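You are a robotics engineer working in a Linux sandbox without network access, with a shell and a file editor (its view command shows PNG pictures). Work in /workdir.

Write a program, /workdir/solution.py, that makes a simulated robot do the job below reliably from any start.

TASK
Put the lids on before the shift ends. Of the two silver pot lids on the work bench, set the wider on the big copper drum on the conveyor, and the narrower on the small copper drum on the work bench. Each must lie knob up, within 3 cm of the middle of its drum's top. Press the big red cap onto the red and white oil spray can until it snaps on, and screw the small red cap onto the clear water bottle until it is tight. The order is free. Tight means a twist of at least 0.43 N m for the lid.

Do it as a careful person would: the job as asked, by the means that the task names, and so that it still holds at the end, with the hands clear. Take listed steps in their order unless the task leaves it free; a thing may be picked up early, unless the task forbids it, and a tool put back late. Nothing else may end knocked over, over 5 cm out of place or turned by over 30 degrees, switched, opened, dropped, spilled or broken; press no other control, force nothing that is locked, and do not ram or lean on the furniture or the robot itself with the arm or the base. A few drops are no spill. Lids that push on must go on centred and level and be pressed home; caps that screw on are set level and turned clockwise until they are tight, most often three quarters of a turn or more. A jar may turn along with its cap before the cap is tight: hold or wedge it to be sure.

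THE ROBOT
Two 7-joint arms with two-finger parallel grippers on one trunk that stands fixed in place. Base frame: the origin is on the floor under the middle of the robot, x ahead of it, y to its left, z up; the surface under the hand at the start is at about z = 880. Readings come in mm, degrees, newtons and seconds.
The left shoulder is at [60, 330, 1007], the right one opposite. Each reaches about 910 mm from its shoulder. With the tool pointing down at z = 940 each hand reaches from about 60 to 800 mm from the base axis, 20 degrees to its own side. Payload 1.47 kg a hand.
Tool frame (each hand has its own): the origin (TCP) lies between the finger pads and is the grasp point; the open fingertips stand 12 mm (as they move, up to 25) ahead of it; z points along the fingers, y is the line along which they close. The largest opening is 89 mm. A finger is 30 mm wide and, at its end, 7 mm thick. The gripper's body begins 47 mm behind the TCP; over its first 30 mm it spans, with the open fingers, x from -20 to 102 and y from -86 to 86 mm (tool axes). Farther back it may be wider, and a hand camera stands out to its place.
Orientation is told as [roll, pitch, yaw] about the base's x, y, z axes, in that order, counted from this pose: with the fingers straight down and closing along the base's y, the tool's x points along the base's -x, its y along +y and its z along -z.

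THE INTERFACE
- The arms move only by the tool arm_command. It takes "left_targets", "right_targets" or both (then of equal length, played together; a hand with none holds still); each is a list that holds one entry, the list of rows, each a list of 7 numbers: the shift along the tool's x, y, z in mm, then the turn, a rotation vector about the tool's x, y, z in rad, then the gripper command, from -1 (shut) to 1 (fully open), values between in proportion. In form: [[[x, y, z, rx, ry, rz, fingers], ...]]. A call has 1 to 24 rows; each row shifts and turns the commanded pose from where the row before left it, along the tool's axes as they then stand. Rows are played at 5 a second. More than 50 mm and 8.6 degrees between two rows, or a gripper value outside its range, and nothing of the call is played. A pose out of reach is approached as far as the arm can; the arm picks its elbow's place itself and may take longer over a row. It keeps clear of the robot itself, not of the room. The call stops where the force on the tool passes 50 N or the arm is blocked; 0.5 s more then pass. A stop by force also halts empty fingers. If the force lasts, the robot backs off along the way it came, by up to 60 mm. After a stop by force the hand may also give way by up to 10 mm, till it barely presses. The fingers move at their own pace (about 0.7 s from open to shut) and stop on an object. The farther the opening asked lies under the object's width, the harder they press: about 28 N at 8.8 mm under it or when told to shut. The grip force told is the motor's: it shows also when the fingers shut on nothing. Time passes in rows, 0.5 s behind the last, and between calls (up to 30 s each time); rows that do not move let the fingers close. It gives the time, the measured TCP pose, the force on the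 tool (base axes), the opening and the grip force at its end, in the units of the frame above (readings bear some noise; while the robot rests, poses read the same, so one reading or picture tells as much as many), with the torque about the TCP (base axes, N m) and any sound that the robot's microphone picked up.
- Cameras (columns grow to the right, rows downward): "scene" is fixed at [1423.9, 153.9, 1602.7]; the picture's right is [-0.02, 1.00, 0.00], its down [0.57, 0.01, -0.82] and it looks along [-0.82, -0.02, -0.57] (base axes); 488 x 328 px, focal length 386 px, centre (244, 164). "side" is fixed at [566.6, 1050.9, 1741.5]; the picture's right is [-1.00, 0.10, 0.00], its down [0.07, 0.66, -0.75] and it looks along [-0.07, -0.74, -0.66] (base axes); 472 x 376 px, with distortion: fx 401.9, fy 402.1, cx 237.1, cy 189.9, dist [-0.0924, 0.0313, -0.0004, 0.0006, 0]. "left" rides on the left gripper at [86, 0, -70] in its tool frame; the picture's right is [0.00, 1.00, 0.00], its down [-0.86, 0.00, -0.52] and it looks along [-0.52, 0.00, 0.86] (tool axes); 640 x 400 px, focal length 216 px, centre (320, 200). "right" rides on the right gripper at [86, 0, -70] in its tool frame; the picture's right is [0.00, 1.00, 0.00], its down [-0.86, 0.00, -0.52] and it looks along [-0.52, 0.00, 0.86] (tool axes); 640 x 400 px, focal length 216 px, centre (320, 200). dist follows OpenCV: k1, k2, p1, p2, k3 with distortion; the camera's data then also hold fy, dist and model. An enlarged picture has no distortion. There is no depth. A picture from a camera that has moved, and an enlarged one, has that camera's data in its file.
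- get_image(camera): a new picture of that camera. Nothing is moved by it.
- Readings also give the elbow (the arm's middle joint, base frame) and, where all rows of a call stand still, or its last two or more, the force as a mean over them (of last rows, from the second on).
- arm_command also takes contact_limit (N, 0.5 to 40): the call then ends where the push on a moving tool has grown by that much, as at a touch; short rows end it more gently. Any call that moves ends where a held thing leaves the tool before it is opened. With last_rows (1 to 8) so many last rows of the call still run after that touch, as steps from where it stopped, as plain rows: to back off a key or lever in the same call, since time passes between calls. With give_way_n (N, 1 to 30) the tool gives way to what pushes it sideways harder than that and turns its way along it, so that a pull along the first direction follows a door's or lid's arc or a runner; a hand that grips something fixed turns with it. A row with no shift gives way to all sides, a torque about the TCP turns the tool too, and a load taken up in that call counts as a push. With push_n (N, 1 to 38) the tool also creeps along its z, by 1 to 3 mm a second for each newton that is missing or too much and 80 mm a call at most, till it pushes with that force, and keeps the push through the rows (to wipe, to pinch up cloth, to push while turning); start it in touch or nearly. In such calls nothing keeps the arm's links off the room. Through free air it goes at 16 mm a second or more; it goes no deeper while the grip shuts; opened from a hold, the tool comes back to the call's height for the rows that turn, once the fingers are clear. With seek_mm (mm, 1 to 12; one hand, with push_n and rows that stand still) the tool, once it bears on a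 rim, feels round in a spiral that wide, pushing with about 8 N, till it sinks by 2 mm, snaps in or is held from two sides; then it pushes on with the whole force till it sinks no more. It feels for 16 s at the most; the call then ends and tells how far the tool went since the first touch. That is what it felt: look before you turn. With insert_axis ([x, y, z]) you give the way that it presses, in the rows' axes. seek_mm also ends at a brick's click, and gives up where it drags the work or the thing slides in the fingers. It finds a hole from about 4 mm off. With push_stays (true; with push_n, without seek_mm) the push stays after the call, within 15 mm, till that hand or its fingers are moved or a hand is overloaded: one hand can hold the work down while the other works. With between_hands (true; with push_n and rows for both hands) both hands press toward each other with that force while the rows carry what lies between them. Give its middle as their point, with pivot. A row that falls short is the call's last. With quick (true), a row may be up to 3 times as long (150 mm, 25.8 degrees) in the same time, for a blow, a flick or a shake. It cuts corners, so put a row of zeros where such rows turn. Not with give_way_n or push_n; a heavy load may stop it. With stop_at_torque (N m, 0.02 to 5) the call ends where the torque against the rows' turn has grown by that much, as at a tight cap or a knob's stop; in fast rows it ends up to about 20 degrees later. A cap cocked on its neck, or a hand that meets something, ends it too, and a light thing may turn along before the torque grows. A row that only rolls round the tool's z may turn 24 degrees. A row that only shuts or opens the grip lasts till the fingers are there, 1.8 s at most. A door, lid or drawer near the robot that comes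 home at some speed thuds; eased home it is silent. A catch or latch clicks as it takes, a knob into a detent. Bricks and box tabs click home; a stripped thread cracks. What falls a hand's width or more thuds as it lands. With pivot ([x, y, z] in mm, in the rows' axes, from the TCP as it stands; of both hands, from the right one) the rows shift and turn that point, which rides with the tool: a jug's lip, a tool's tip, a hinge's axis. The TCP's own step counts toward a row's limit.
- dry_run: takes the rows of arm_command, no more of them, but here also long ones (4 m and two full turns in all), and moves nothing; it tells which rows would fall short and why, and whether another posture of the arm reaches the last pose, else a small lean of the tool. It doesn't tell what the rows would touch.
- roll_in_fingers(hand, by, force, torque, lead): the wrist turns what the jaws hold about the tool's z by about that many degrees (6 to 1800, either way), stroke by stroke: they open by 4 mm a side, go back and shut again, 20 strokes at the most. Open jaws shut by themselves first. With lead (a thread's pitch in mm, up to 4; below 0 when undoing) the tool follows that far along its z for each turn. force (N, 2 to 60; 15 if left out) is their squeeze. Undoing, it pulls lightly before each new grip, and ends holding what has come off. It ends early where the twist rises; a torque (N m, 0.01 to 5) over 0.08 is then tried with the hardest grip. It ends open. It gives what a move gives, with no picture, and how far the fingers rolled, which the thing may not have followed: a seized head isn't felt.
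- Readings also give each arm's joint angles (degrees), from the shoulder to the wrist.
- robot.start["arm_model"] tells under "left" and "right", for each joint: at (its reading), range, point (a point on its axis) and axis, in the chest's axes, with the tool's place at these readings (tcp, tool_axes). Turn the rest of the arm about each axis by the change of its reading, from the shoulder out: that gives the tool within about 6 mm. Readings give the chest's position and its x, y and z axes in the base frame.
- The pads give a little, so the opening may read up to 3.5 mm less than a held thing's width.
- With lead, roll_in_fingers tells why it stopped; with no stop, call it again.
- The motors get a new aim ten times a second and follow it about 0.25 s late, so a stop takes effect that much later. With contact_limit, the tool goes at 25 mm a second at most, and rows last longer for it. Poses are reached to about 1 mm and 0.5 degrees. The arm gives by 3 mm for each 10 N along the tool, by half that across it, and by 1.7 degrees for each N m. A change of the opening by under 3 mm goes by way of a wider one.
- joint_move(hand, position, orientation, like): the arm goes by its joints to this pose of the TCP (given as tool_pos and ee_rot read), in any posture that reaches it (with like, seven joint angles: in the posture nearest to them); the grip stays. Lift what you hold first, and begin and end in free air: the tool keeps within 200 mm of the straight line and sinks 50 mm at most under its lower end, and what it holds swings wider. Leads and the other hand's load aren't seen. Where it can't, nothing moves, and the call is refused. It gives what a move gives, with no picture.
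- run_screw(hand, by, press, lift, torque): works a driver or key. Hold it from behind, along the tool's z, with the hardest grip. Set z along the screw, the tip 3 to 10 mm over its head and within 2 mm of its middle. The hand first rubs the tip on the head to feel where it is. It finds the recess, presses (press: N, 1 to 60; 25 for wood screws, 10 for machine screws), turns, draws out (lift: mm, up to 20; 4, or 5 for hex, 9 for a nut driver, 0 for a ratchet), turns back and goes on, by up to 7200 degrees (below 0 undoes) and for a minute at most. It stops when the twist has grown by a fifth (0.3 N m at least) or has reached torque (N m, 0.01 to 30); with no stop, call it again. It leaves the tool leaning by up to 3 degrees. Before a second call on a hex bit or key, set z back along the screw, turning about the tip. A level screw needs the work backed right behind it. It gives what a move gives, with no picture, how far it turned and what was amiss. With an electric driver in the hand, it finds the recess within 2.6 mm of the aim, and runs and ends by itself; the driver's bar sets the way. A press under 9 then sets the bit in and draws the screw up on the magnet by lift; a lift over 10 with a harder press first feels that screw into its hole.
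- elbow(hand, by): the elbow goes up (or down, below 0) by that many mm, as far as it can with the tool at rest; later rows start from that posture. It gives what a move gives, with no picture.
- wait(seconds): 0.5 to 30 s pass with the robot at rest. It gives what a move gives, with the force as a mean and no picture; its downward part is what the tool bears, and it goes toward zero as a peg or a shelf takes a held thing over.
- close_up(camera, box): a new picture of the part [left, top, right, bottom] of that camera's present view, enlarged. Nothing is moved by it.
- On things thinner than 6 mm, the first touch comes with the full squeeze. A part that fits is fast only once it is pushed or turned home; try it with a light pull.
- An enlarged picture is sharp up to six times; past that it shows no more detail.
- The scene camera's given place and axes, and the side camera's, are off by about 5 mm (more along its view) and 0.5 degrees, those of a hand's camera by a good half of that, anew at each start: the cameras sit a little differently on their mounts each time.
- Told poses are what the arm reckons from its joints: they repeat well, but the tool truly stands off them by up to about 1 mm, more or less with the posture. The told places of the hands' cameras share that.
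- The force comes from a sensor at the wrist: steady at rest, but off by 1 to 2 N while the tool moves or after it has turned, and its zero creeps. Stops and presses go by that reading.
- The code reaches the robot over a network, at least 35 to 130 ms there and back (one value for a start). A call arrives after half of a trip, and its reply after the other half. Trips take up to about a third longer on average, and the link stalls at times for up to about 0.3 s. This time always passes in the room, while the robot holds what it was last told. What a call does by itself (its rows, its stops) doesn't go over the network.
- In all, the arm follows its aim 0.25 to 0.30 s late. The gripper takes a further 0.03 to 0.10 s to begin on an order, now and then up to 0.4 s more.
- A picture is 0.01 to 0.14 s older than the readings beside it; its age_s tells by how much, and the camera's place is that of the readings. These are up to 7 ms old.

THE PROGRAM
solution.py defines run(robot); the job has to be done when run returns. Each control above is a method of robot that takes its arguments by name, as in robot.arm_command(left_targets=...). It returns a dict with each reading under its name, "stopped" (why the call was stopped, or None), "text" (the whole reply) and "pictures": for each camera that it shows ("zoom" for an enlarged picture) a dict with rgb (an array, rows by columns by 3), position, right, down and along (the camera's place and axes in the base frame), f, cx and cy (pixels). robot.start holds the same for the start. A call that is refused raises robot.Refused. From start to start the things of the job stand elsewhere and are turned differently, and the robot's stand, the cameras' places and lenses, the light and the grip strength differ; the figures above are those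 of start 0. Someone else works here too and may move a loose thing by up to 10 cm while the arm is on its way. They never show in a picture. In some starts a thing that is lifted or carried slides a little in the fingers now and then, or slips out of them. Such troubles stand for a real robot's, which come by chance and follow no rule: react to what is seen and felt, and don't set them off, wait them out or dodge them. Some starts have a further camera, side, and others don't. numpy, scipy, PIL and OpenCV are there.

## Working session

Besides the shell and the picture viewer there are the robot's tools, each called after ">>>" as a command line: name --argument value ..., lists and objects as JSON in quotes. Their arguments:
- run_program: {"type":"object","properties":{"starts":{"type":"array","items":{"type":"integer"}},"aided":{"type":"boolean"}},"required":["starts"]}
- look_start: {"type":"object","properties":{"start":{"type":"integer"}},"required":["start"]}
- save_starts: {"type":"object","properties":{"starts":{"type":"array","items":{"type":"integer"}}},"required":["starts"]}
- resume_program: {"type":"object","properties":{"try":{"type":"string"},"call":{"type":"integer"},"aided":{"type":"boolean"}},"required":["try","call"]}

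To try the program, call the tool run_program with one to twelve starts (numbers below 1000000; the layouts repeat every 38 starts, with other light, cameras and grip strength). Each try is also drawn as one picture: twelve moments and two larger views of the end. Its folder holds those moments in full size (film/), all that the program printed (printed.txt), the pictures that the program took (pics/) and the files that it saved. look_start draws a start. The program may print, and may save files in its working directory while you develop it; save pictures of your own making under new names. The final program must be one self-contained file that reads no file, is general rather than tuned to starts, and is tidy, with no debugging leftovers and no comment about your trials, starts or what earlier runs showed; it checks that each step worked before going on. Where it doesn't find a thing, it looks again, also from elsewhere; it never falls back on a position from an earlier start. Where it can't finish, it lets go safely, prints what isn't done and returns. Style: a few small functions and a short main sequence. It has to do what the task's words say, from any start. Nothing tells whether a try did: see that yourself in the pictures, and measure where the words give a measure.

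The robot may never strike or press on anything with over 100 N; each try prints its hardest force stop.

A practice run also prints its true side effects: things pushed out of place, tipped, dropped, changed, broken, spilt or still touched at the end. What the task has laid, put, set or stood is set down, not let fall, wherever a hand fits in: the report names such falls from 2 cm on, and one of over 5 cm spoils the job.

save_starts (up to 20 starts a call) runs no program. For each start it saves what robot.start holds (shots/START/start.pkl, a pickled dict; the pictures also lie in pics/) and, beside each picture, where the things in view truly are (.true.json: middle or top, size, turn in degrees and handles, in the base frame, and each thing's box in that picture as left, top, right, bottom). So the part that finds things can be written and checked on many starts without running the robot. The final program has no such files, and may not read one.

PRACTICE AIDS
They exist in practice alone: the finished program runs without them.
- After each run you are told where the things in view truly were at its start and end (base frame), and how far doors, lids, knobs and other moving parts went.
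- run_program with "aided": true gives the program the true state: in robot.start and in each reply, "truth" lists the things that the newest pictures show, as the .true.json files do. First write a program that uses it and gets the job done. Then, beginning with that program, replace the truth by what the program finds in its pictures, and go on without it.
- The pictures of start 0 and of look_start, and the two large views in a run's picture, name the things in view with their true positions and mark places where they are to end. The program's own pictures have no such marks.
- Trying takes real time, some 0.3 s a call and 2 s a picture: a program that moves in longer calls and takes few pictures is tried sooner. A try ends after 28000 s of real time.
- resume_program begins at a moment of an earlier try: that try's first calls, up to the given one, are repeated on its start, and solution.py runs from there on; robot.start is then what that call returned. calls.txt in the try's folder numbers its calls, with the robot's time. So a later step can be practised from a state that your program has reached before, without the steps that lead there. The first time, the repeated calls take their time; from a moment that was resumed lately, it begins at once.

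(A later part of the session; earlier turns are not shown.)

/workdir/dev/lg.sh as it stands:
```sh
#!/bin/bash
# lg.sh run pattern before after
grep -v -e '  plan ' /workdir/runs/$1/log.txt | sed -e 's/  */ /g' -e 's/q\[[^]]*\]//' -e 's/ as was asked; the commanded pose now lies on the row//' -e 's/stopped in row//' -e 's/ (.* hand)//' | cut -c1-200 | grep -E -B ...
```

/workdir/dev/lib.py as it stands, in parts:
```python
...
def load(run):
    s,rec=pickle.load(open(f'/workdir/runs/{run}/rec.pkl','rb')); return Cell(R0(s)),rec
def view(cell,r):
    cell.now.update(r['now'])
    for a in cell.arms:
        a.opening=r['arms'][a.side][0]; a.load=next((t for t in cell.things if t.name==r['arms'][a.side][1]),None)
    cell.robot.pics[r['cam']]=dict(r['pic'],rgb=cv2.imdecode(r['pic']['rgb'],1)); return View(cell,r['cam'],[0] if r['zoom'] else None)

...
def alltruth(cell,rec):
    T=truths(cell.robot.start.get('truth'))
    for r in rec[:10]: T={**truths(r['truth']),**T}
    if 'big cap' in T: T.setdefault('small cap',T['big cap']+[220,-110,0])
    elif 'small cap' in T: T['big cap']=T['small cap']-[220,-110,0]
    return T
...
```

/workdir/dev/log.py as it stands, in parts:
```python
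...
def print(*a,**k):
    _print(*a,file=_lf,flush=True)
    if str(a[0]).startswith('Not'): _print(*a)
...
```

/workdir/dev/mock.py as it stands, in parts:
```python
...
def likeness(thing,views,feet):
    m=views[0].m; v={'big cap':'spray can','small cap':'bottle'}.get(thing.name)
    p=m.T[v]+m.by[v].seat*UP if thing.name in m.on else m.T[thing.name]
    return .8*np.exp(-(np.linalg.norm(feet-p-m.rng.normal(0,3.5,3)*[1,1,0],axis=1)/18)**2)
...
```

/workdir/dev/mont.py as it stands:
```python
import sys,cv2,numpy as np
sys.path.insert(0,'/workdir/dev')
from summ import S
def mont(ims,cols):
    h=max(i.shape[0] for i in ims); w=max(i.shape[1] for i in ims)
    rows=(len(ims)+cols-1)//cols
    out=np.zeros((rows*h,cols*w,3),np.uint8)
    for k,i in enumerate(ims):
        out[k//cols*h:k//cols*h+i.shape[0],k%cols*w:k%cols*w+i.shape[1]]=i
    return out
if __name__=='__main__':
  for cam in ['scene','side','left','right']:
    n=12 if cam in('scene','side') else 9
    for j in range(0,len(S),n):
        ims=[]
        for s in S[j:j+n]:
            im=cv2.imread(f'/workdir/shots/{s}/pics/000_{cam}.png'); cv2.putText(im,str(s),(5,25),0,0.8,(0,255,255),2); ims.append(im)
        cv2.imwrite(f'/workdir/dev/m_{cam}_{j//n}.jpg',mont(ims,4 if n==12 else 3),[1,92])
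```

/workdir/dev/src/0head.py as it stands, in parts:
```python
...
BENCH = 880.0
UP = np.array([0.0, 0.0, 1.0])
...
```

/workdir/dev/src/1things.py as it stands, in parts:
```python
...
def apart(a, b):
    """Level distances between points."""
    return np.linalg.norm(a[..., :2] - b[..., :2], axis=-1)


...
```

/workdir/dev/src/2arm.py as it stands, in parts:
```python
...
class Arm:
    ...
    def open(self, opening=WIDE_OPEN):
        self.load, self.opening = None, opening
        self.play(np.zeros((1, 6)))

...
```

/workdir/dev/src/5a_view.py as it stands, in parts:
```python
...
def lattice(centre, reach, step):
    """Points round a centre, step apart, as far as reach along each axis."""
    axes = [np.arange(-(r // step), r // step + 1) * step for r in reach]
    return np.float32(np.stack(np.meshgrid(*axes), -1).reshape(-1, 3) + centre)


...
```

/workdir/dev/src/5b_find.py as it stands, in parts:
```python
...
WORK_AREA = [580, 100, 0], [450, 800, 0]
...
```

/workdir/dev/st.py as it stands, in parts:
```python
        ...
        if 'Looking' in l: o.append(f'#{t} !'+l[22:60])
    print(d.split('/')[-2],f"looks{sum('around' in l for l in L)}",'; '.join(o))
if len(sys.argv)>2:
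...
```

>>> run_program --starts '[114,115,116,117,118,120,121,160,123,124,125,126]' --aided true

```text
start 114: the program ran to its end; ended at 418 s after 349 calls; force stops 0; side effects: none; picture: runs/021_start114/film.png
truly, at the start (base frame, mm): metal lid middle [587.0, 201.0, 911.0], turned -81.0 degrees; second copper drum top top [895.0, 4.0, 1024.0], turned -127.0 degrees; small pot lid middle [247.0, 512.0, 911.0], turned 134.0 degrees; drum small top top [560.0, 450.0, 1000.0], turned -130.0 degrees; penetrating oil can middle [421.0, 53.0, 961.0], turned -5.0 degrees; rinse water bottle middle [410.0, -113.0, 1001.0], turned 39.0 degrees; lid middle [330.0, 80.0, 903.0], turned -90.0 degrees; lid middle [550.0, -30.0, 891.0], turned -90.0 degrees
truly, at the end (base frame, mm): metal lid middle [882.0, 5.0, 1055.0], turned -108.0 degrees; second copper drum top top [895.0, 4.0, 1024.0], turned -127.0 degrees; small pot lid middle [561.0, 452.0, 1031.0], turned 164.0 degrees; drum small top top [560.0, 450.0, 1000.0], turned -130.0 degrees; penetrating oil can middle [419.0, 52.0, 961.0], turned -6.0 degrees; rinse water bottle middle [409.0, -115.0, 1001.0], turned 35.0 degrees; lid middle [409.0, -115.0, 1116.0], turned 75.0 degrees; small copper drum middle [560.0, 450.0, 940.0], turned -90.0 degrees

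start 115: the program ran to its end; ended at 318 s after 245 calls; force stops 0; side effects: none; picture: runs/021_start115/film.png
truly, at the start (base frame, mm): metal lid middle [633.0, 80.0, 911.0], turned -90.0 degrees; second copper drum top top [922.0, 166.0, 1024.0], turned -168.0 degrees; small pot lid middle [310.0, 305.0, 911.0], turned 88.0 degrees; drum small top top [565.0, 301.0, 1000.0], turned -126.0 degrees; penetrating oil can middle [396.0, 117.0, 961.0], turned 119.0 degrees; rinse water bottle middle [415.0, -224.0, 1001.0], turned -36.0 degrees
truly, at the end (base frame, mm): metal lid middle [921.0, 162.0, 1055.0], turned -148.0 degrees; second copper drum top top [922.0, 166.0, 1024.0], turned -168.0 degrees; small pot lid middle [567.0, 308.0, 1031.0], turned 75.0 degrees; drum small top top [565.0, 301.0, 1000.0], turned -126.0 degrees; penetrating oil can middle [395.0, 118.0, 961.0], turned 119.0 degrees; rinse water bottle middle [417.0, -222.0, 1001.0], turned -39.0 degrees; lid middle [417.0, -222.0, 1116.0], turned -30.0 degrees; small copper drum middle [565.0, 301.0, 940.0], turned -86.0 degrees; lid middle [395.0, 118.0, 1033.0], turned -22.0 degrees

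start 116: the program ran to its end; ended at 312 s after 249 calls; force stops 0; side effects: none; picture: runs/021_start116/film.png
truly, at the start (base frame, mm): metal lid middle [604.0, -40.0, 911.0], turned 169.0 degrees; second copper drum top top [930.0, -160.0, 1024.0], turned 69.0 degrees; small pot lid middle [330.0, 288.0, 911.0], turned -68.0 degrees; drum small top top [568.0, 248.0, 1000.0], turned 45.0 degrees; penetrating oil can middle [339.0, -17.0, 961.0], turned -175.0 degrees; rinse water bottle middle [412.0, -324.0, 1001.0], turned -127.0 degrees; small copper drum middle [568.0, 248.0, 940.0], turned 85.0 degrees; lid middle [600.0, -230.0, 891.0], turned -90.0 degrees; lid middle [380.0, -120.0, 903.0], turned -90.0 degrees
truly, at the end (base frame, mm): metal lid middle [931.0, -157.0, 1055.0], turned 72.0 degrees; second copper drum top top [930.0, -160.0, 1024.0], turned 69.0 degrees; small pot lid middle [571.0, 254.0, 1031.0], turned -82.0 degrees; drum small top top [568.0, 248.0, 1000.0], turned 45.0 degrees; penetrating oil can middle [337.0, -18.0, 961.0], turned -175.0 degrees; rinse water bottle middle [413.0, -324.0, 1001.0], turned -126.0 degrees; lid middle [413.0, -324.0, 1115.0], turned -12.0 degrees; small copper drum middle [568.0, 248.0, 940.0], turned 85.0 degrees; bolt middle [488.0, 550.0, 889.0], turned -90.0 degrees; sanding block middle [570.0, 470.0, 895.0], turned -10.0 degrees

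start 117: the program ran to its end; ended at 304 s after 240 calls; force stops 0; side effects: none; picture: runs/021_start117/film.png
truly, at the start (base frame, mm): metal lid middle [630.0, -36.0, 911.0], turned -90.0 degrees; second copper drum top top [939.0, -163.0, 1024.0], turned 38.0 degrees; small pot lid middle [354.0, 271.0, 911.0], turned -163.0 degrees; drum small top top [610.0, 200.0, 1000.0], turned -130.0 degrees; penetrating oil can middle [268.0, 43.0, 961.0], turned 153.0 degrees; rinse water bottle middle [409.0, -355.0, 1001.0], turned -101.0 degrees; small copper drum middle [610.0, 200.0, 940.0], turned -90.0 degrees; lid middle [380.0, -170.0, 903.0], turned -90.0 degrees
truly, at the end (base frame, mm): metal lid middle [931.0, -162.0, 1055.0], turned -176.0 degrees; second copper drum top top [939.0, -163.0, 1024.0], turned 38.0 degrees; small pot lid middle [613.0, 201.0, 1031.0], turned -179.0 degrees; drum small top top [610.0, 200.0, 1000.0], turned -130.0 degrees; penetrating oil can middle [267.0, 42.0, 961.0], turned 153.0 degrees; rinse water bottle middle [412.0, -355.0, 1001.0], turned -100.0 degrees; lid middle [412.0, -355.0, 1115.0], turned -9.0 degrees; bolt middle [488.0, 500.0, 889.0], turned -90.0 degrees; sanding block middle [570.0, 420.0, 895.0], turned -10.0 degrees; bolt middle [488.0, 590.0, 889.0], turned -83.0 degrees

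start 118: the program ran to its end; ended at 397 s after 280 calls; force stops 0; side effects: none; picture: runs/021_start118/film.png
truly, at the start (base frame, mm): metal lid middle [633.0, -70.0, 911.0], turned -90.0 degrees; second copper drum top top [953.0, -244.0, 1024.0], turned -60.0 degrees; small pot lid middle [333.0, 163.0, 911.0], turned -31.0 degrees; drum small top top [610.0, 200.0, 1000.0], turned -130.0 degrees; penetrating oil can middle [348.0, -26.0, 961.0], turned 146.0 degrees; rinse water bottle middle [478.0, -262.0, 1001.0], turned 92.0 degrees; small copper drum middle [610.0, 200.0, 940.0], turned -90.0 degrees; lid middle [380.0, -170.0, 903.0], turned -90.0 degrees
truly, at the end (base frame, mm): metal lid middle [937.0, -246.0, 1055.0], turned -38.0 degrees; second copper drum top top [953.0, -244.0, 1024.0], turned -60.0 degrees; small pot lid middle [609.0, 206.0, 1031.0], turned 58.0 degrees; drum small top top [610.0, 200.0, 1000.0], turned -130.0 degrees; penetrating oil can middle [348.0, -27.0, 961.0], turned 146.0 degrees; rinse water bottle middle [481.0, -260.0, 1001.0], turned 94.0 degrees; lid middle [481.0, -260.0, 1115.0], turned 5.0 degrees; bolt middle [488.0, 500.0, 889.0], turned -90.0 degrees; sanding block middle [570.0, 420.0, 895.0], turned -10.0 degrees; bolt middle [488.0, 590.0, 889.0], turned -83.0 degrees

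start 120: the program ran to its end; ended at 362 s after 253 calls; force stops 0; side effects: none; picture: runs/021_start120/film.png
truly, at the start (base frame, mm): metal lid middle [591.0, 25.0, 911.0], turned 148.0 degrees; second copper drum top top [918.0, -128.0, 1024.0], turned -154.0 degrees; small pot lid middle [319.0, 99.0, 911.0], turned 114.0 degrees; drum small top top [610.0, 300.0, 1000.0], turned -130.0 degrees; penetrating oil can middle [368.0, -174.0, 961.0], turned 160.0 degrees; rinse water bottle middle [259.0, -96.0, 1001.0], turned 123.0 degrees; lid middle [380.0, -70.0, 903.0], turned -90.0 degrees
truly, at the end (base frame, mm): metal lid middle [918.0, -132.0, 1055.0], turned -163.0 degrees; second copper drum top top [918.0, -128.0, 1024.0], turned -154.0 degrees; small pot lid middle [611.0, 300.0, 1031.0], turned 63.0 degrees; drum small top top [610.0, 300.0, 1000.0], turned -130.0 degrees; penetrating oil can middle [367.0, -174.0, 961.0], turned 160.0 degrees; rinse water bottle middle [260.0, -96.0, 1001.0], turned 121.0 degrees; lid middle [367.0, -174.0, 1033.0], turned 112.0 degrees; lid middle [260.0, -96.0, 1116.0], turned 48.0 degrees; small copper drum middle [610.0, 300.0, 940.0], turned -90.0 degrees; sanding block middle [570.0, 520.0, 895.0], turned -10.0 degrees; bolt middle [488.0, 600.0, 889.0], turned -90.0 degrees

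start 121: the program ran to its end; ended at 402 s after 292 calls; force stops 0; side effects: none; picture: runs/021_start121/film.png
truly, at the start (base frame, mm): metal lid middle [500.0, -17.0, 911.0], turned 128.0 degrees; second copper drum top top [921.0, -142.0, 1024.0], turned 125.0 degrees; small pot lid middle [247.0, 124.0, 911.0], turned 150.0 degrees; drum small top top [498.0, 250.0, 1000.0], turned -38.0 degrees; penetrating oil can middle [213.0, -39.0, 961.0], turned -56.0 degrees; rinse water bottle middle [211.0, -198.0, 1001.0], turned 142.0 degrees; lid middle [330.0, -120.0, 903.0], turned -90.0 degrees; small copper drum middle [498.0, 250.0, 940.0], turned 2.0 degrees; lid middle [550.0, -230.0, 891.0], turned -90.0 degrees
truly, at the end (base frame, mm): metal lid middle [919.0, -140.0, 1055.0], turned 174.0 degrees; second copper drum top top [921.0, -142.0, 1024.0], turned 125.0 degrees; small pot lid middle [498.0, 251.0, 1031.0], turned 97.0 degrees; drum small top top [498.0, 250.0, 1000.0], turned -38.0 degrees; penetrating oil can middle [211.0, -38.0, 961.0], turned -56.0 degrees; rinse water bottle middle [211.0, -197.0, 1001.0], turned 142.0 degrees; lid middle [211.0, -197.0, 1116.0], turned -7.0 degrees; small copper drum middle [498.0, 250.0, 940.0], turned 2.0 degrees; sanding block middle [520.0, 470.0, 895.0], turned -10.0 degrees; bolt middle [438.0, 550.0, 889.0], turned -90.0 degrees

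start 160: the program ran to its end; ended at 542 s after 400 calls; force stops 0; side effects: none; picture: runs/021_start160/film.png
truly, at the start (base frame, mm): metal lid middle [535.0, 24.0, 911.0], turned 49.0 degrees; second copper drum top top [868.0, -107.0, 1024.0], turned 87.0 degrees; small pot lid middle [320.0, 246.0, 911.0], turned 93.0 degrees; drum small top top [542.0, 295.0, 1000.0], turned -33.0 degrees; penetrating oil can middle [211.0, 51.0, 961.0], turned -77.0 degrees; rinse water bottle middle [176.0, -343.0, 1003.0], turned -77.0 degrees; small copper drum middle [542.0, 295.0, 940.0], turned 7.0 degrees; lid middle [330.0, -70.0, 903.0], turned -90.0 degrees; lid middle [550.0, -180.0, 891.0], turned -90.0 degrees
truly, at the end (base frame, mm): metal lid middle [867.0, -104.0, 1055.0], turned 108.0 degrees; second copper drum top top [868.0, -107.0, 1024.0], turned 87.0 degrees; small pot lid middle [547.0, 294.0, 1031.0], turned -13.0 degrees; drum small top top [542.0, 295.0, 1000.0], turned -33.0 degrees; penetrating oil can middle [210.0, 52.0, 961.0], turned -77.0 degrees; rinse water bottle middle [217.0, -323.0, 1001.0], turned -79.0 degrees; lid middle [217.0, -323.0, 1116.0], turned -29.0 degrees; small copper drum middle [542.0, 295.0, 940.0], turned 7.0 degrees; sanding block middle [520.0, 520.0, 895.0], turned -10.0 degrees; bolt middle [438.0, 600.0, 889.0], turned -90.0 degrees; nut middle [595.0, 445.0, 884.0], turned -90.0 degrees

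start 123: the program ran to its end; ended at 322 s after 237 calls; force stops 0; side effects: none; picture: runs/021_start123/film.png
truly, at the start (base frame, mm): metal lid middle [664.0, 84.0, 911.0], turned 93.0 degrees; second copper drum top top [922.0, 224.0, 1024.0], turned 79.0 degrees; small pot lid middle [349.0, 463.0, 911.0], turned 94.0 degrees; drum small top top [633.0, 322.0, 1000.0], turned 46.0 degrees; penetrating oil can middle [379.0, -122.0, 961.0], turned -149.0 degrees; rinse water bottle middle [491.0, -332.0, 1001.0], turned -129.0 degrees; lid middle [430.0, -20.0, 903.0], turned -90.0 degrees; small copper drum middle [633.0, 322.0, 940.0], turned 86.0 degrees
truly, at the end (base frame, mm): metal lid middle [923.0, 219.0, 1055.0], turned 58.0 degrees; second copper drum top top [922.0, 224.0, 1024.0], turned 79.0 degrees; small pot lid middle [633.0, 318.0, 1031.0], turned 98.0 degrees; drum small top top [633.0, 322.0, 1000.0], turned 45.0 degrees; penetrating oil can middle [378.0, -122.0, 961.0], turned -149.0 degrees; rinse water bottle middle [491.0, -332.0, 1001.0], turned -132.0 degrees; lid middle [491.0, -332.0, 1116.0], turned -19.0 degrees; lid middle [378.0, -122.0, 1033.0], turned -95.0 degrees; small copper drum middle [633.0, 322.0, 940.0], turned 85.0 degrees

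start 124: the program ran to its end; ended at 325 s after 235 calls; force stops 0; side effects: none; picture: runs/021_start124/film.png
truly, at the start (base frame, mm): metal lid middle [515.0, 117.0, 911.0], turned -95.0 degrees; second copper drum top top [878.0, -32.0, 1024.0], turned -54.0 degrees; small pot lid middle [282.0, 475.0, 911.0], turned -53.0 degrees; drum small top top [509.0, 348.0, 1000.0], turned 141.0 degrees; penetrating oil can middle [224.0, 113.0, 961.0], turned 145.0 degrees; rinse water bottle middle [270.0, -153.0, 1001.0], turned -71.0 degrees; lid middle [330.0, -20.0, 903.0], turned -90.0 degrees; small copper drum middle [509.0, 348.0, 940.0], turned -179.0 degrees; lid middle [550.0, -130.0, 891.0], turned -90.0 degrees
truly, at the end (base frame, mm): metal lid middle [868.0, -28.0, 1055.0], turned 176.0 degrees; second copper drum top top [878.0, -32.0, 1024.0], turned -54.0 degrees; small pot lid middle [508.0, 347.0, 1031.0], turned -114.0 degrees; drum small top top [509.0, 348.0, 1000.0], turned 141.0 degrees; penetrating oil can middle [224.0, 117.0, 961.0], turned 144.0 degrees; rinse water bottle middle [271.0, -152.0, 1001.0], turned -71.0 degrees; lid middle [271.0, -152.0, 1116.0], turned -10.0 degrees; small copper drum middle [509.0, 348.0, 940.0], turned -179.0 degrees; lid middle [224.0, 117.0, 1033.0], turned 164.0 degrees; sanding block middle [520.0, 570.0, 895.0], turned -10.0 degrees

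start 125: the program ran to its end; ended at 1318 s after 939 calls; force stops 0; side effects: none; picture: runs/021_start125/film.png
truly, at the start (base frame, mm): metal lid middle [583.0, 30.0, 911.0], turned -90.0 degrees; second copper drum top top [922.0, -89.0, 1024.0], turned 135.0 degrees; small pot lid middle [263.0, 273.0, 911.0], turned 42.0 degrees; drum small top top [543.0, 269.0, 1000.0], turned -59.0 degrees; penetrating oil can middle [421.0, -29.0, 961.0], turned 55.0 degrees; rinse water bottle middle [242.0, -255.0, 1001.0], turned -58.0 degrees; lid middle [330.0, -70.0, 903.0], turned -90.0 degrees; small copper drum middle [543.0, 269.0, 940.0], turned -19.0 degrees
truly, at the end (base frame, mm): metal lid middle [482.0, -160.0, 916.0], turned -68.0 degrees; second copper drum top top [922.0, -89.0, 1024.0], turned 135.0 degrees; small pot lid middle [263.0, 273.0, 911.0], turned 42.0 degrees; drum small top top [543.0, 269.0, 1000.0], turned -59.0 degrees; penetrating oil can middle [421.0, -29.0, 961.0], turned 55.0 degrees; rinse water bottle middle [240.0, -256.0, 1001.0], turned -57.0 degrees; lid middle [240.0, -256.0, 1115.0], turned -23.0 degrees; small copper drum middle [543.0, 269.0, 940.0], turned -19.0 degrees; sanding block middle [520.0, 520.0, 895.0], turned -10.0 degrees; bolt middle [438.0, 600.0, 889.0], turned -90.0 degrees; nut middle [595.0, 445.0, 884.0], turned -90.0 degrees
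Not done: press the big cap onto the spray can.
Not done: lay the wide lid on the big drum.
Not done: lay the narrow lid on the small drum.

start 126: the program ran to its end; ended at 481 s after 340 calls; force stops 0; side effects: none; picture: runs/021_start126/film.png
truly, at the start (base frame, mm): metal lid middle [583.0, 91.0, 911.0], turned 51.0 degrees; second copper drum top top [911.0, -129.0, 1024.0], turned 134.0 degrees; small pot lid middle [393.0, 413.0, 911.0], turned -162.0 degrees; drum small top top [610.0, 350.0, 1000.0], turned -130.0 degrees; penetrating oil can middle [417.0, -159.0, 961.0], turned -91.0 degrees; rinse water bottle middle [456.0, -268.0, 1001.0], turned 36.0 degrees; lid middle [380.0, -20.0, 903.0], turned -90.0 degrees
truly, at the end (base frame, mm): metal lid middle [905.0, -125.0, 1055.0], turned -44.0 degrees; second copper drum top top [911.0, -129.0, 1024.0], turned 134.0 degrees; small pot lid middle [612.0, 351.0, 1031.0], turned -116.0 degrees; drum small top top [610.0, 350.0, 1000.0], turned -130.0 degrees; penetrating oil can middle [418.0, -159.0, 961.0], turned -92.0 degrees; rinse water bottle middle [457.0, -272.0, 1001.0], turned 35.0 degrees; lid middle [457.0, -272.0, 1116.0], turned -5.0 degrees; lid middle [418.0, -159.0, 1033.0], turned 172.0 degrees; small copper drum middle [610.0, 350.0, 940.0], turned -90.0 degrees
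```

```bash
cd /workdir/dev; sed -i "s/'; '.join(o))/'; '.join(o)[:900])/" st.py; python3 st.py 021
```

```text
021_start114 looks2 miss9; roll266; #285 !narrow lid is not in the fingers.
021_start115 looks1 miss1; roll271
021_start116 looks1 miss1; roll243
021_start117 looks1 miss0; roll266
021_start118 looks2 miss0; roll263; #214 !fingers have no proper hold on the nar; #223  shifted narrow lid [333. 163. 880.] [342.0, 108.0, 911.0] tilt 0; #234 MOVED narrow lid [ 10.1 -50.1 0. ]
021_start120 looks2 miss0; roll239; #155 !e is no clear way for the hand.; #155 !e is no clear way for the hand.; #155 !e is no clear way for the hand.; #155 !e is no clear way for the hand.; #155 !e is no clear way for the hand.; #155 !e is no clear way for the hand.; #155 !e is no clear way for the hand.; #155 !e is no clear way for the hand.; #155 !e is no clear way for the hand.
021_start121 looks1 miss0; roll245; >bot; >bot
021_start123 looks1 miss0; roll256
021_start124 looks1 miss0; roll262
021_start125 looks19 #43 heard: thud; #43 !big cap is not in the fingers.; #58  shifted big cap [329. -68. 880.] [260.0, -105.0, 903.0] tilt 180; #62 MOVED big cap [-84.7 -97.6 0. ]; #184 !big cap does not slip onto the spray c; miss0; roll241; >bot; #343 !wide lid is not in the fingers.; #356  shifted bottle [ 240. -256. 880.] [287.0, -59.0, 1001.0] tilt 0; #384 heard: thud; #384 !wide lid is not in the fingers.; #392  shifted wide lid [575. 20. 880.] [482.0, -160.0, 916.0] tilt 141; #403 MOVED wide lid [-100.6 365.2 120. ]; #403 !e is no clear way for the hand.; #421 !e is no clear way for the hand.; #559 !big cap does not slip onto the spray c; #619 heard: thud, thud; #619 !big cap is not in the fingers.; #627  shifted big cap [274. 121. 880.] [564.0, 127.0, 903.0] tilt 180; #638 MOVED big cap [230.6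 8.4 0. ]; #655 !fingers have no proper hold on the wid; #690 !fingers have no proper hold on the wid; #709
021_start126 looks3 noside; miss0; >spr; roll263; #190 !wide lid is not in the fingers.; #252  shifted narrow lid [393. 413. 880.] [415.0, 379.0, 911.0] tilt 0; #252 !narrow lid is not where it should be.; #274 MOVED narrow lid [ 29.1 -51.9 0. ]; >spr
021_start160 looks4 #19 None; #37 None; #55 None; #63 None; #81 None; #107 None; #107 !bottle is nowhere to be seen.; #124 None; #142 None; #160 None; #160 !bottle is nowhere to be seen.; #178 None; #196 None; #214 None; #221 None; #237 None; #253 None; #259 None; #275 None; #292 None; #292 !bottle is nowhere to be seen.; miss0; roll253
```

View /workdir/runs/021_start125/film.png

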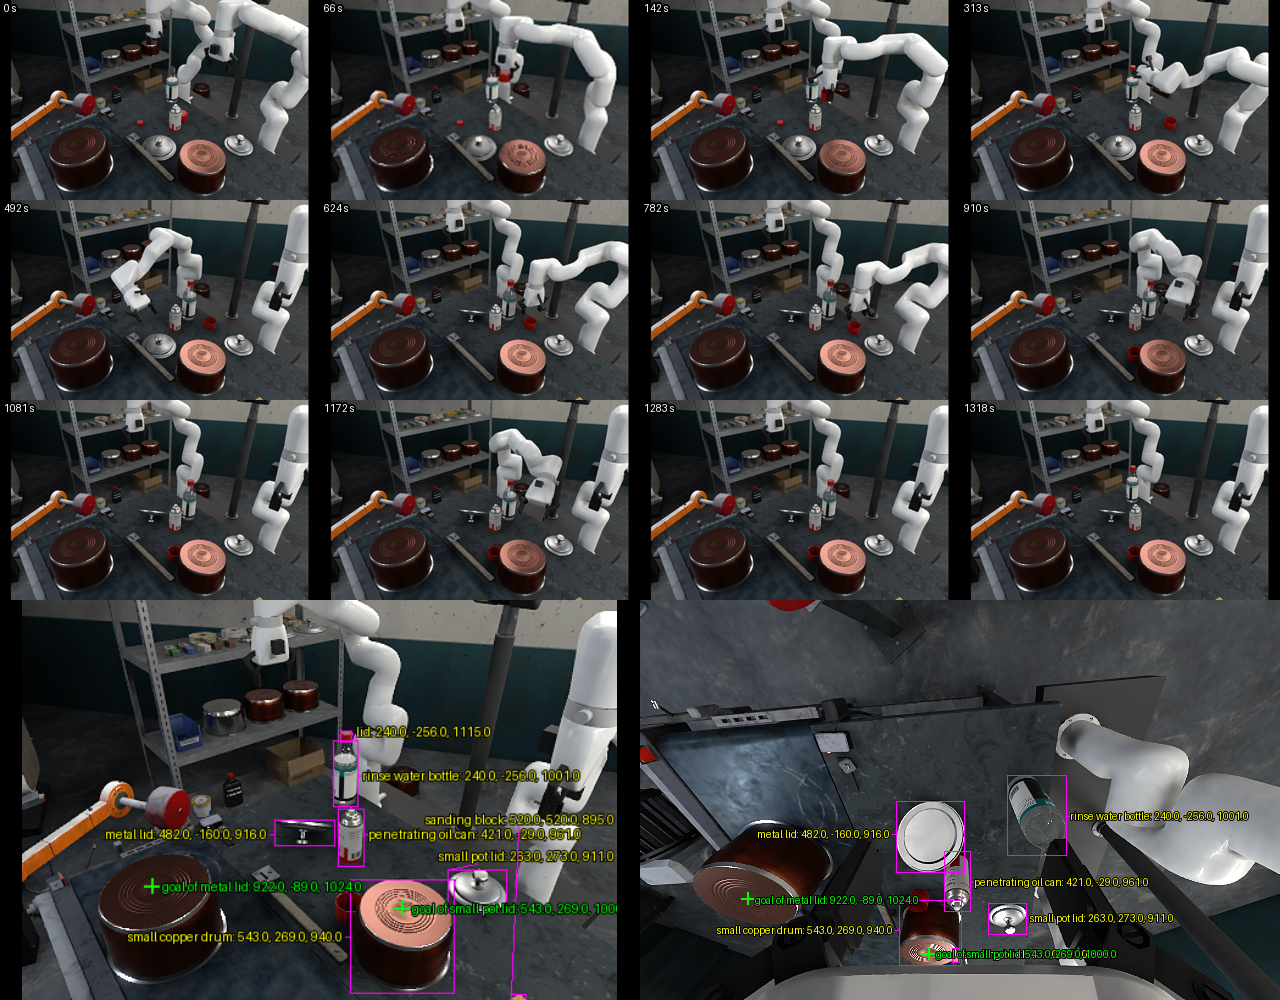

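```bash
cd /workdir/dev && ./lg.sh 021_start125 'not in the fingers' 6 0 | grep -v -e fit -e 'in hand' | cut -c1-120; echo; grep -A14 '#154 ' ../runs/021_start120/log.txt | sed -e 's/  */ /g' | cut -c1-150;  ./lg.sh 021_start120 '#156 ' 0 3 | cut -c1-120; ./lg.sh 021_start120 '#14[0-9] |#13[6-9] ' | cut -c1-120
```

```text
 #40 [62] arm l [ 330.7 -67.4 973.5 -160.9 90.1] F[0.3 0.3 0. ] Mz0.0 gap 66.1  
 #41 [63] arm l [ 329.2 -67.8 989.5 -161.4 89.8] F[0. 0.3 0. ] Mz-0.02 gap 66.1  
 #42 [66] arm l [ 329.2 -67.2 1174.5 -161.3 89.9] F[ 0.2 0.2 -0.3] Mz0.0 gap 66.1  
 #43 [68] arm l [ 344.9 -7.2 1175.9 -131.2 89.9] F[0.3 0.8 0.2] Mz0.0 gap 0.0   6: the held thing left the tool; the com
Looking again, as the big cap is not in the fingers.
--
 measure wide lid [584.1 30.2 880. ] err [1.1 0.2 0. ]
 #339 [434] arm r [ 600.6 -32.8 1044.3 104.6 29.9] F[ 1.7 0.4 -1.4] Mz0.26 gap 88.7  
 #340 [436] arm r [588.4 12.8 979. 104.6 30.2] F[ 1.4 0.5 -1.2] Mz0.23 gap 88.7  
 #341 [438] arm r [586.3 23.2 936. 104.6 29.8] F[-0.5 -0.2 -0.3] Mz-0.07 gap 88.7  4 
 #342 [441] arm r [585.7 23.9 936.3 104.6 29.9] F[-0.2 0. 0.3] Mz-0.09 gap 37.3  
 #343 [442] arm r [585.6 23.5 994.7 104.9 29.9] F[ 0.1 -0.3 0.3] Mz-0.01 gap 0.0  
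Looking again, as the wide lid is not in the fingers.
--
 #379 [498] arm r [576.4 14.5 934.2 94. 29.8] F[ 0. -0.1 -0.1] Mz0.0 gap 88.7  4 
 #380 [499] arm r [576.2 14.5 934.5 93.9 29.8] F[-0.1 -0. 0.2] Mz0.05 gap 37.3  
 #381 [501] arm r [577.7 13.9 995. 93.9 29.8] F[ 0. -0.1 -3.2] Mz0.0 gap 37.3  
 #382 [502] arm r [ 580.6 -45. 1044.5 94. 30.2] F[-0.1 0.5 -3.7] Mz0.0 gap 37.3  
 #383 [505] arm r [ 580.9 -45.4 1245. 94. 30.3] F[-0.4 0.1 -3.4] Mz-0.04 gap 37.3  
 #384 [508] arm r [ 645.5 -101. 1254. 22.6 30.2] F[-0.5 0.1 0.6] Mz-0.04 gap 0.0   11: the held thing left the tool; the
Looking again, as the wide lid is not in the fingers.
--
 #615 [792] arm l [273.1 118.3 974. 75.1 89.9] F[ 0. 0. -0.1] Mz-0.01 gap 64.8  
 #616 [792] arm l [273.5 118. 989.1 75. 90. ] F[-0.1 -0.3 0. ] Mz0.0 gap 64.8  
 #617 [796] arm l [ 272.8 117.8 1251.8 75.1 90. ] F[-0.2 0. -0.4] Mz0.0 gap 64.8  
 #618 [799] arm l [ 303. 116.4 1251.8 -22.5 89.9] F[-0.2 0.2 0.1] Mz0.0 gap 64.8  
 #619 [803] arm l [ 333.2 115.5 1251.6 -117.9 90.2] F[ 0.3 -0.1 -0.4] Mz0.01 gap 0.0   14: the held thing left the tool;
Looking again, as the big cap is not in the fingers.

 #154 [225] arm l [ 207.5 -19.5 1010. -55.3 5.9] F[ 0.5 0.1 -0.2] Mz-0.07 gap 88.9 q[ 71 -48 2 174 -147 34 156] 
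 #155 [227] arm l [ 207.5 -18.9 1140.9 -55.4 5.9] F[0.3 0.1 0.6] Mz-0.04 gap 88.9 q[ 57 -57 5 158 -134 6 140] 
 plan left [] pitch 90.0 margin 12 None
 plan left [] pitch 90.0 margin 3 None
 plan left [] pitch 90.0 margin -10 None
 plan left [] pitch 90.0 margin -40 None
Looking again, as there is no clear way for the hand.
 plan left [] pitch 90.0 margin 12 None
 plan left [] pitch 90.0 margin 3 None
 plan left [] pitch 90.0 margin -10 None
 plan left [] pitch 90.0 margin -40 None
Looking again, as there is no clear way for the hand.
 plan left [] pitch 90.0 margin 12 None
 plan left [] pitch 90.0 margin 3 None
 plan left [] pitch 90.0 margin -10 None
 #156 [237] arm l [ 203.4 -10.4 1159. -55.4 5.9] F[ 0.2 -0.1 -0.7] Mz-0.02 gap 88.9  
 #157 [239] arm l [ 371.9 -48.2 1302.2 -12.1 -10.5] F[ 0.6 -0.2 1.1] Mz0.01 gap 88.9  
 #158 [244] arm l [ 379.1 429.6 1279.7 95.2 90. ] F[1.1 0.2 0. ] Mz-0.01 gap 88.9  
 #159 [245] joi l [ 379.1 429.6 1279.7 95.1 89.9] F[ 0.3 -0.2 0.1] Mz-0.03 gap 88.9  
 #139 [178] arm r [ 257.8 -95.2 1182.8 19.7 90.3] F[0.1 0. 0.1] Mz-0.01 gap 88.9  
 #140 [182] arm r [ 256.3 -96.8 1182.7 109.6 90. ] F[0.2 0.2 0.3] Mz-0.01 gap 88.9  
--
 #143 [183] arm r [ 260.4 -98.2 1181.9 109.9 90. ] F[0. 0.1 0.2] Mz-0.01 gap 88.9  
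 #144 [186] arm r [ 260.2 -98. 1132.1 109.9 90. ] F[0.4 0.3 0.1] Mz-0.01 gap 88.9  4 
 #145 [187] arm r [ 260.3 -97.9 1132.3 109.9 90. ] F[ 0.8 0.4 -0. ] Mz0.0 gap 33.9  
 #146 [204] rol r [ 259.7 -97.5 1130.9 -98.8 89.8] F[ 0. 0.4 -0.1] Mz0.0 gap 51.1  the twist at the wrist rose to the to
 #147 [206] arm r [ 259.6 -98.4 1130.5 -98.8 89.8] F[ 0.2 0.2 -0.3] Mz0.01 gap 88.9  
 #148 [209] arm r [ 260.4 -97.9 1155.7 5.6 90.1] F[ 0.1 -0.2 -0.1] Mz0.0 gap 88.9  
 #149 [213] arm r [ 259.8 -98.2 1181.5 109.8 90.2] F[ 0.2 0.1 -0.3] Mz0.0 gap 88.9  
```

```bash
cd /workdir/dev && ./lg.sh 021_start114 'measure bottle score' 0 70 | grep -v 'in hand' | cut -c1-100 | grep -e fit -e TOUCH -e measure | head -36
```

```text
 fit @45 right measure bottle score 0.61 raw err [ 0.4 -1.5 4.6] tilt 0
 measure bottle [ 408.5 -112. 880. ] err [-1.5 1. 0. ]
 fit @47 right held small cap score 0.53 raw err [ 1.1 -0.7 -4.9] tilt 0
 #108 [137] arm r [ 409.1 -116. 1148.4 91.6 90.1] F[0.1 0. 0.6] Mz0.0 gap 34.1  3  6: TOUCH' 
 fit @49 right held small cap score 0.53 raw err [ 1.4 -1. -4.9] tilt 0
 fit @51 right neck bottle score 0.44 raw err [-0.5 -1. 0. ] tilt 0
 #116 [141] arm r [ 409.5 -113.7 1148.5 91.6 89.8] F[-0.1 0. 0.4] Mz0.0 gap 34.1  3  5: TOUCH' 
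 fit @53 right held small cap score 0.53 raw err [ 1.8 -1. -4.6] tilt 0
 fit @55 right neck bottle score 0.44 raw err [-0.2 -1. -0. ] tilt 0
 #124 [146] arm r [ 410.1 -112.9 1148.1 91.6 89.8] F[0.2 0. 0.5] Mz0.0 gap 34.1  3  5: TOUCH' 
 fit @57 right held small cap score 0.52 raw err [ 1.5 -0.9 -4.6] tilt 0
 fit @59 right neck bottle score 0.44 raw err [-0.3 -1.3 -0. ] tilt 0
 #132 [151] arm r [ 409.2 -113.8 1148.4 91.6 90.1] F[-0.2 -0.2 0.5] Mz0.0 gap 34.1  3  5: TOUCH' 
 fit @61 right held small cap score 0.53 raw err [ 1.6 -0.8 -4.4] tilt 0
 fit @63 right neck bottle score 0.43 raw err [-0.2 -1.1 0. ] tilt 0
 #140 [156] arm r [ 410.1 -112.9 1148.4 91.6 90.1] F[-0.3 0.2 0.9] Mz0.0 gap 34.1  3  6: TOUCH' 
 fit @65 right held small cap score 0.51 raw err [ 1.6 -0.7 -4.5] tilt 0
 fit @67 right neck bottle score 0.44 raw err [-0.2 -1.3 0. ] tilt 0
 #148 [161] arm r [ 409.7 -113.6 1146.7 91.6 90. ] F[0. 0. 0.2] Mz0.01 gap 34.1  3  6: TOUCH' 
 fit @69 right held small cap score 0.51 raw err [ 1.9 -1.2 -4.7] tilt 0
 fit @71 right neck bottle score 0.44 raw err [-0.4 -1.1 0. ] tilt 0
 #156 [166] arm r [ 409.9 -113.7 1146.5 91.6 90. ] F[0.1 0.2 0.2] Mz0.01 gap 34.1  3  6: TOUCH' 
 fit @73 right held small cap score 0.52 raw err [ 1.9 -1.2 -4.7] tilt 0
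 fit @75 right neck bottle score 0.44 raw err [-0.4 -1.2 0. ] tilt 0
 #164 [170] arm r [ 409.3 -112.5 1146.6 91.6 90. ] F[-0.2 0.1 0.5] Mz0.01 gap 34.1  3  6: TOUCH' 
 fit @77 right held small cap score 0.52 raw err [ 2. -0.5 -4.6] tilt 0
 fit @79 right neck bottle score 0.44 raw err [-0.2 -1.1 0. ] tilt 0
 #172 [176] arm r [ 409.6 -114.1 1146.5 91.6 90. ] F[-0.4 0. 0.6] Mz0.01 gap 34.1  3  6: TOUCH' 
 fit @81 right held small cap score 0.51 raw err [ 1.3 -1.4 -4.6] tilt 0
 fit @83 right neck bottle score 0.44 raw err [-0.6 -1.1 0. ] tilt 0
 #180 [182] arm r [ 410.9 -114.4 1131.3 91.6 90. ] F[-0.3 -1. 0.2] Mz0.02 gap 34.1  3  12: TOUCH 
 fit @85 right held small cap score 0.51 raw err [ 0.9 -1.3 -4.4] tilt 0
 fit @87 right measure small cap score 0.64 raw err [ 0.5 -2. -4.6] tilt 0
 measure bottle [ 409.1 -113.5 880. ] err [-1.9 -0.5 0. ]
```

```bash
cd /workdir/dev && cat > t28.py <<'E'
from lib import *
for run in ['021_start160','020_start122','018_start84']:
    c,rec=load(run); T=alltruth(c,rec); o=[]
    idx=[int(l.split('@')[1].split()[0]) for l in open(f'/workdir/runs/{run}/log.txt') if l.startswith('  survey')]
    n=len(c.cameras); prev=0
    for i in idx[:3]:
        R=rec[prev:i]; prev=i
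        if len(R)!=n+4: continue
        V=[view(c,r) for r in R[0:4:2]+R[4:]]
        for t in c.things: t.foot=T.get(t.name)
        feet=lattice(*WORK_AREA,10)+BENCH*UP; s=likeness(c.bottle,V,np.float32(feet)); near=apart(feet,T['bottle'])<60
        o.append(f'{s[near].max():.2f}@{feet[near][s[near].argmax()][:2]} false {s[~near].max():.2f}')
    print(run,o)
E
OMP_NUM_THREADS=1 python3 t28.py; ./lg.sh 021_start160 'TILT22.*tilt|tilt 22' 2 12 | cut -c1-110;  ./lg.sh 021_start125 'fit.*measure big cap' | cut -c1-100; cat ov2.py
```

```text
021_start160 ['0.28@[ 160. -380.] false 0.14', '0.25@[ 150. -370.] false 0.13', '0.23@[ 150. -370.] false 0.15']
020_start122 ['0.36@[ 170. -340.] false 0.21']
018_start84 ['0.33@[ 170. -340.] false 0.10', '0.34@[ 170. -340.] false 0.17']
 fit @13 left measure big cap score 0.62 raw err [ 0. 1.9 -1.2] tilt 0
--
 fit @29 left measure big cap score 0.64 raw err [-1. 3.3 -3.9] tilt 180
--
 fit @71 left measure big cap score 0.65 raw err [-110.1 -165.4 159. ] tilt 180
--
 fit @175 left measure big cap score 0.65 raw err [ 40.6 -192.5 157.2] tilt 180
--
 fit @217 left measure big cap score 0.64 raw err [-0.7 1.8 -1.9] tilt 180
--
 fit @231 left measure big cap score 0.65 raw err [-0.6 3.8 -3.4] tilt 180
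--
 fit @291 left measure big cap score 0.56 raw err [-0.8 2.5 -3.2] tilt 180
# ov2.py cols height run:i,i ...   overlay of recorded fits
from lib import *
def draw(v,edges,foot,H):
    im=v.picture['rgb'][...,::-1]; sc=H/im.shape[0]; im=cv2.resize(im,None,fx=sc,fy=sc,interpolation=cv2.INTER_AREA)
    for e in edges:
        for p in v.pixels(outline(v.eye,np.float32([foot]),around(e.arc,36),e.profile))[0]: cv2.circle(im,tuple(((p+.5)*sc*16-8).astype(int).tolist()),16,(0,255,0),-1,16,4)
    return im
if __name__=='__main__':
  ims=[]
  for a in sys.argv[3:]:
    run,I=a.split(':'); c,rec=load(run)
    for i in map(int,I.split(',')):
        r=rec[i]; v=view(c,r); t=next(t for t in c.things if r['tag'].endswith(t.name))
        f,s=fit(t.edges,v,r['fit'][0],[r['fit'][1]]*2+[14]); im=draw(v,t.edges,f,int(sys.argv[2])); cv2.putText(im,f'{run[9:]}@{i} {s:.2f}',(3,14),0,.5,(0,255,255),1); ims.append(im); print(i,v.size,f-r['fit'][2])
  cv2.imwrite('v.jpg',mont(ims,int(sys.argv[1])),[1,92])
```

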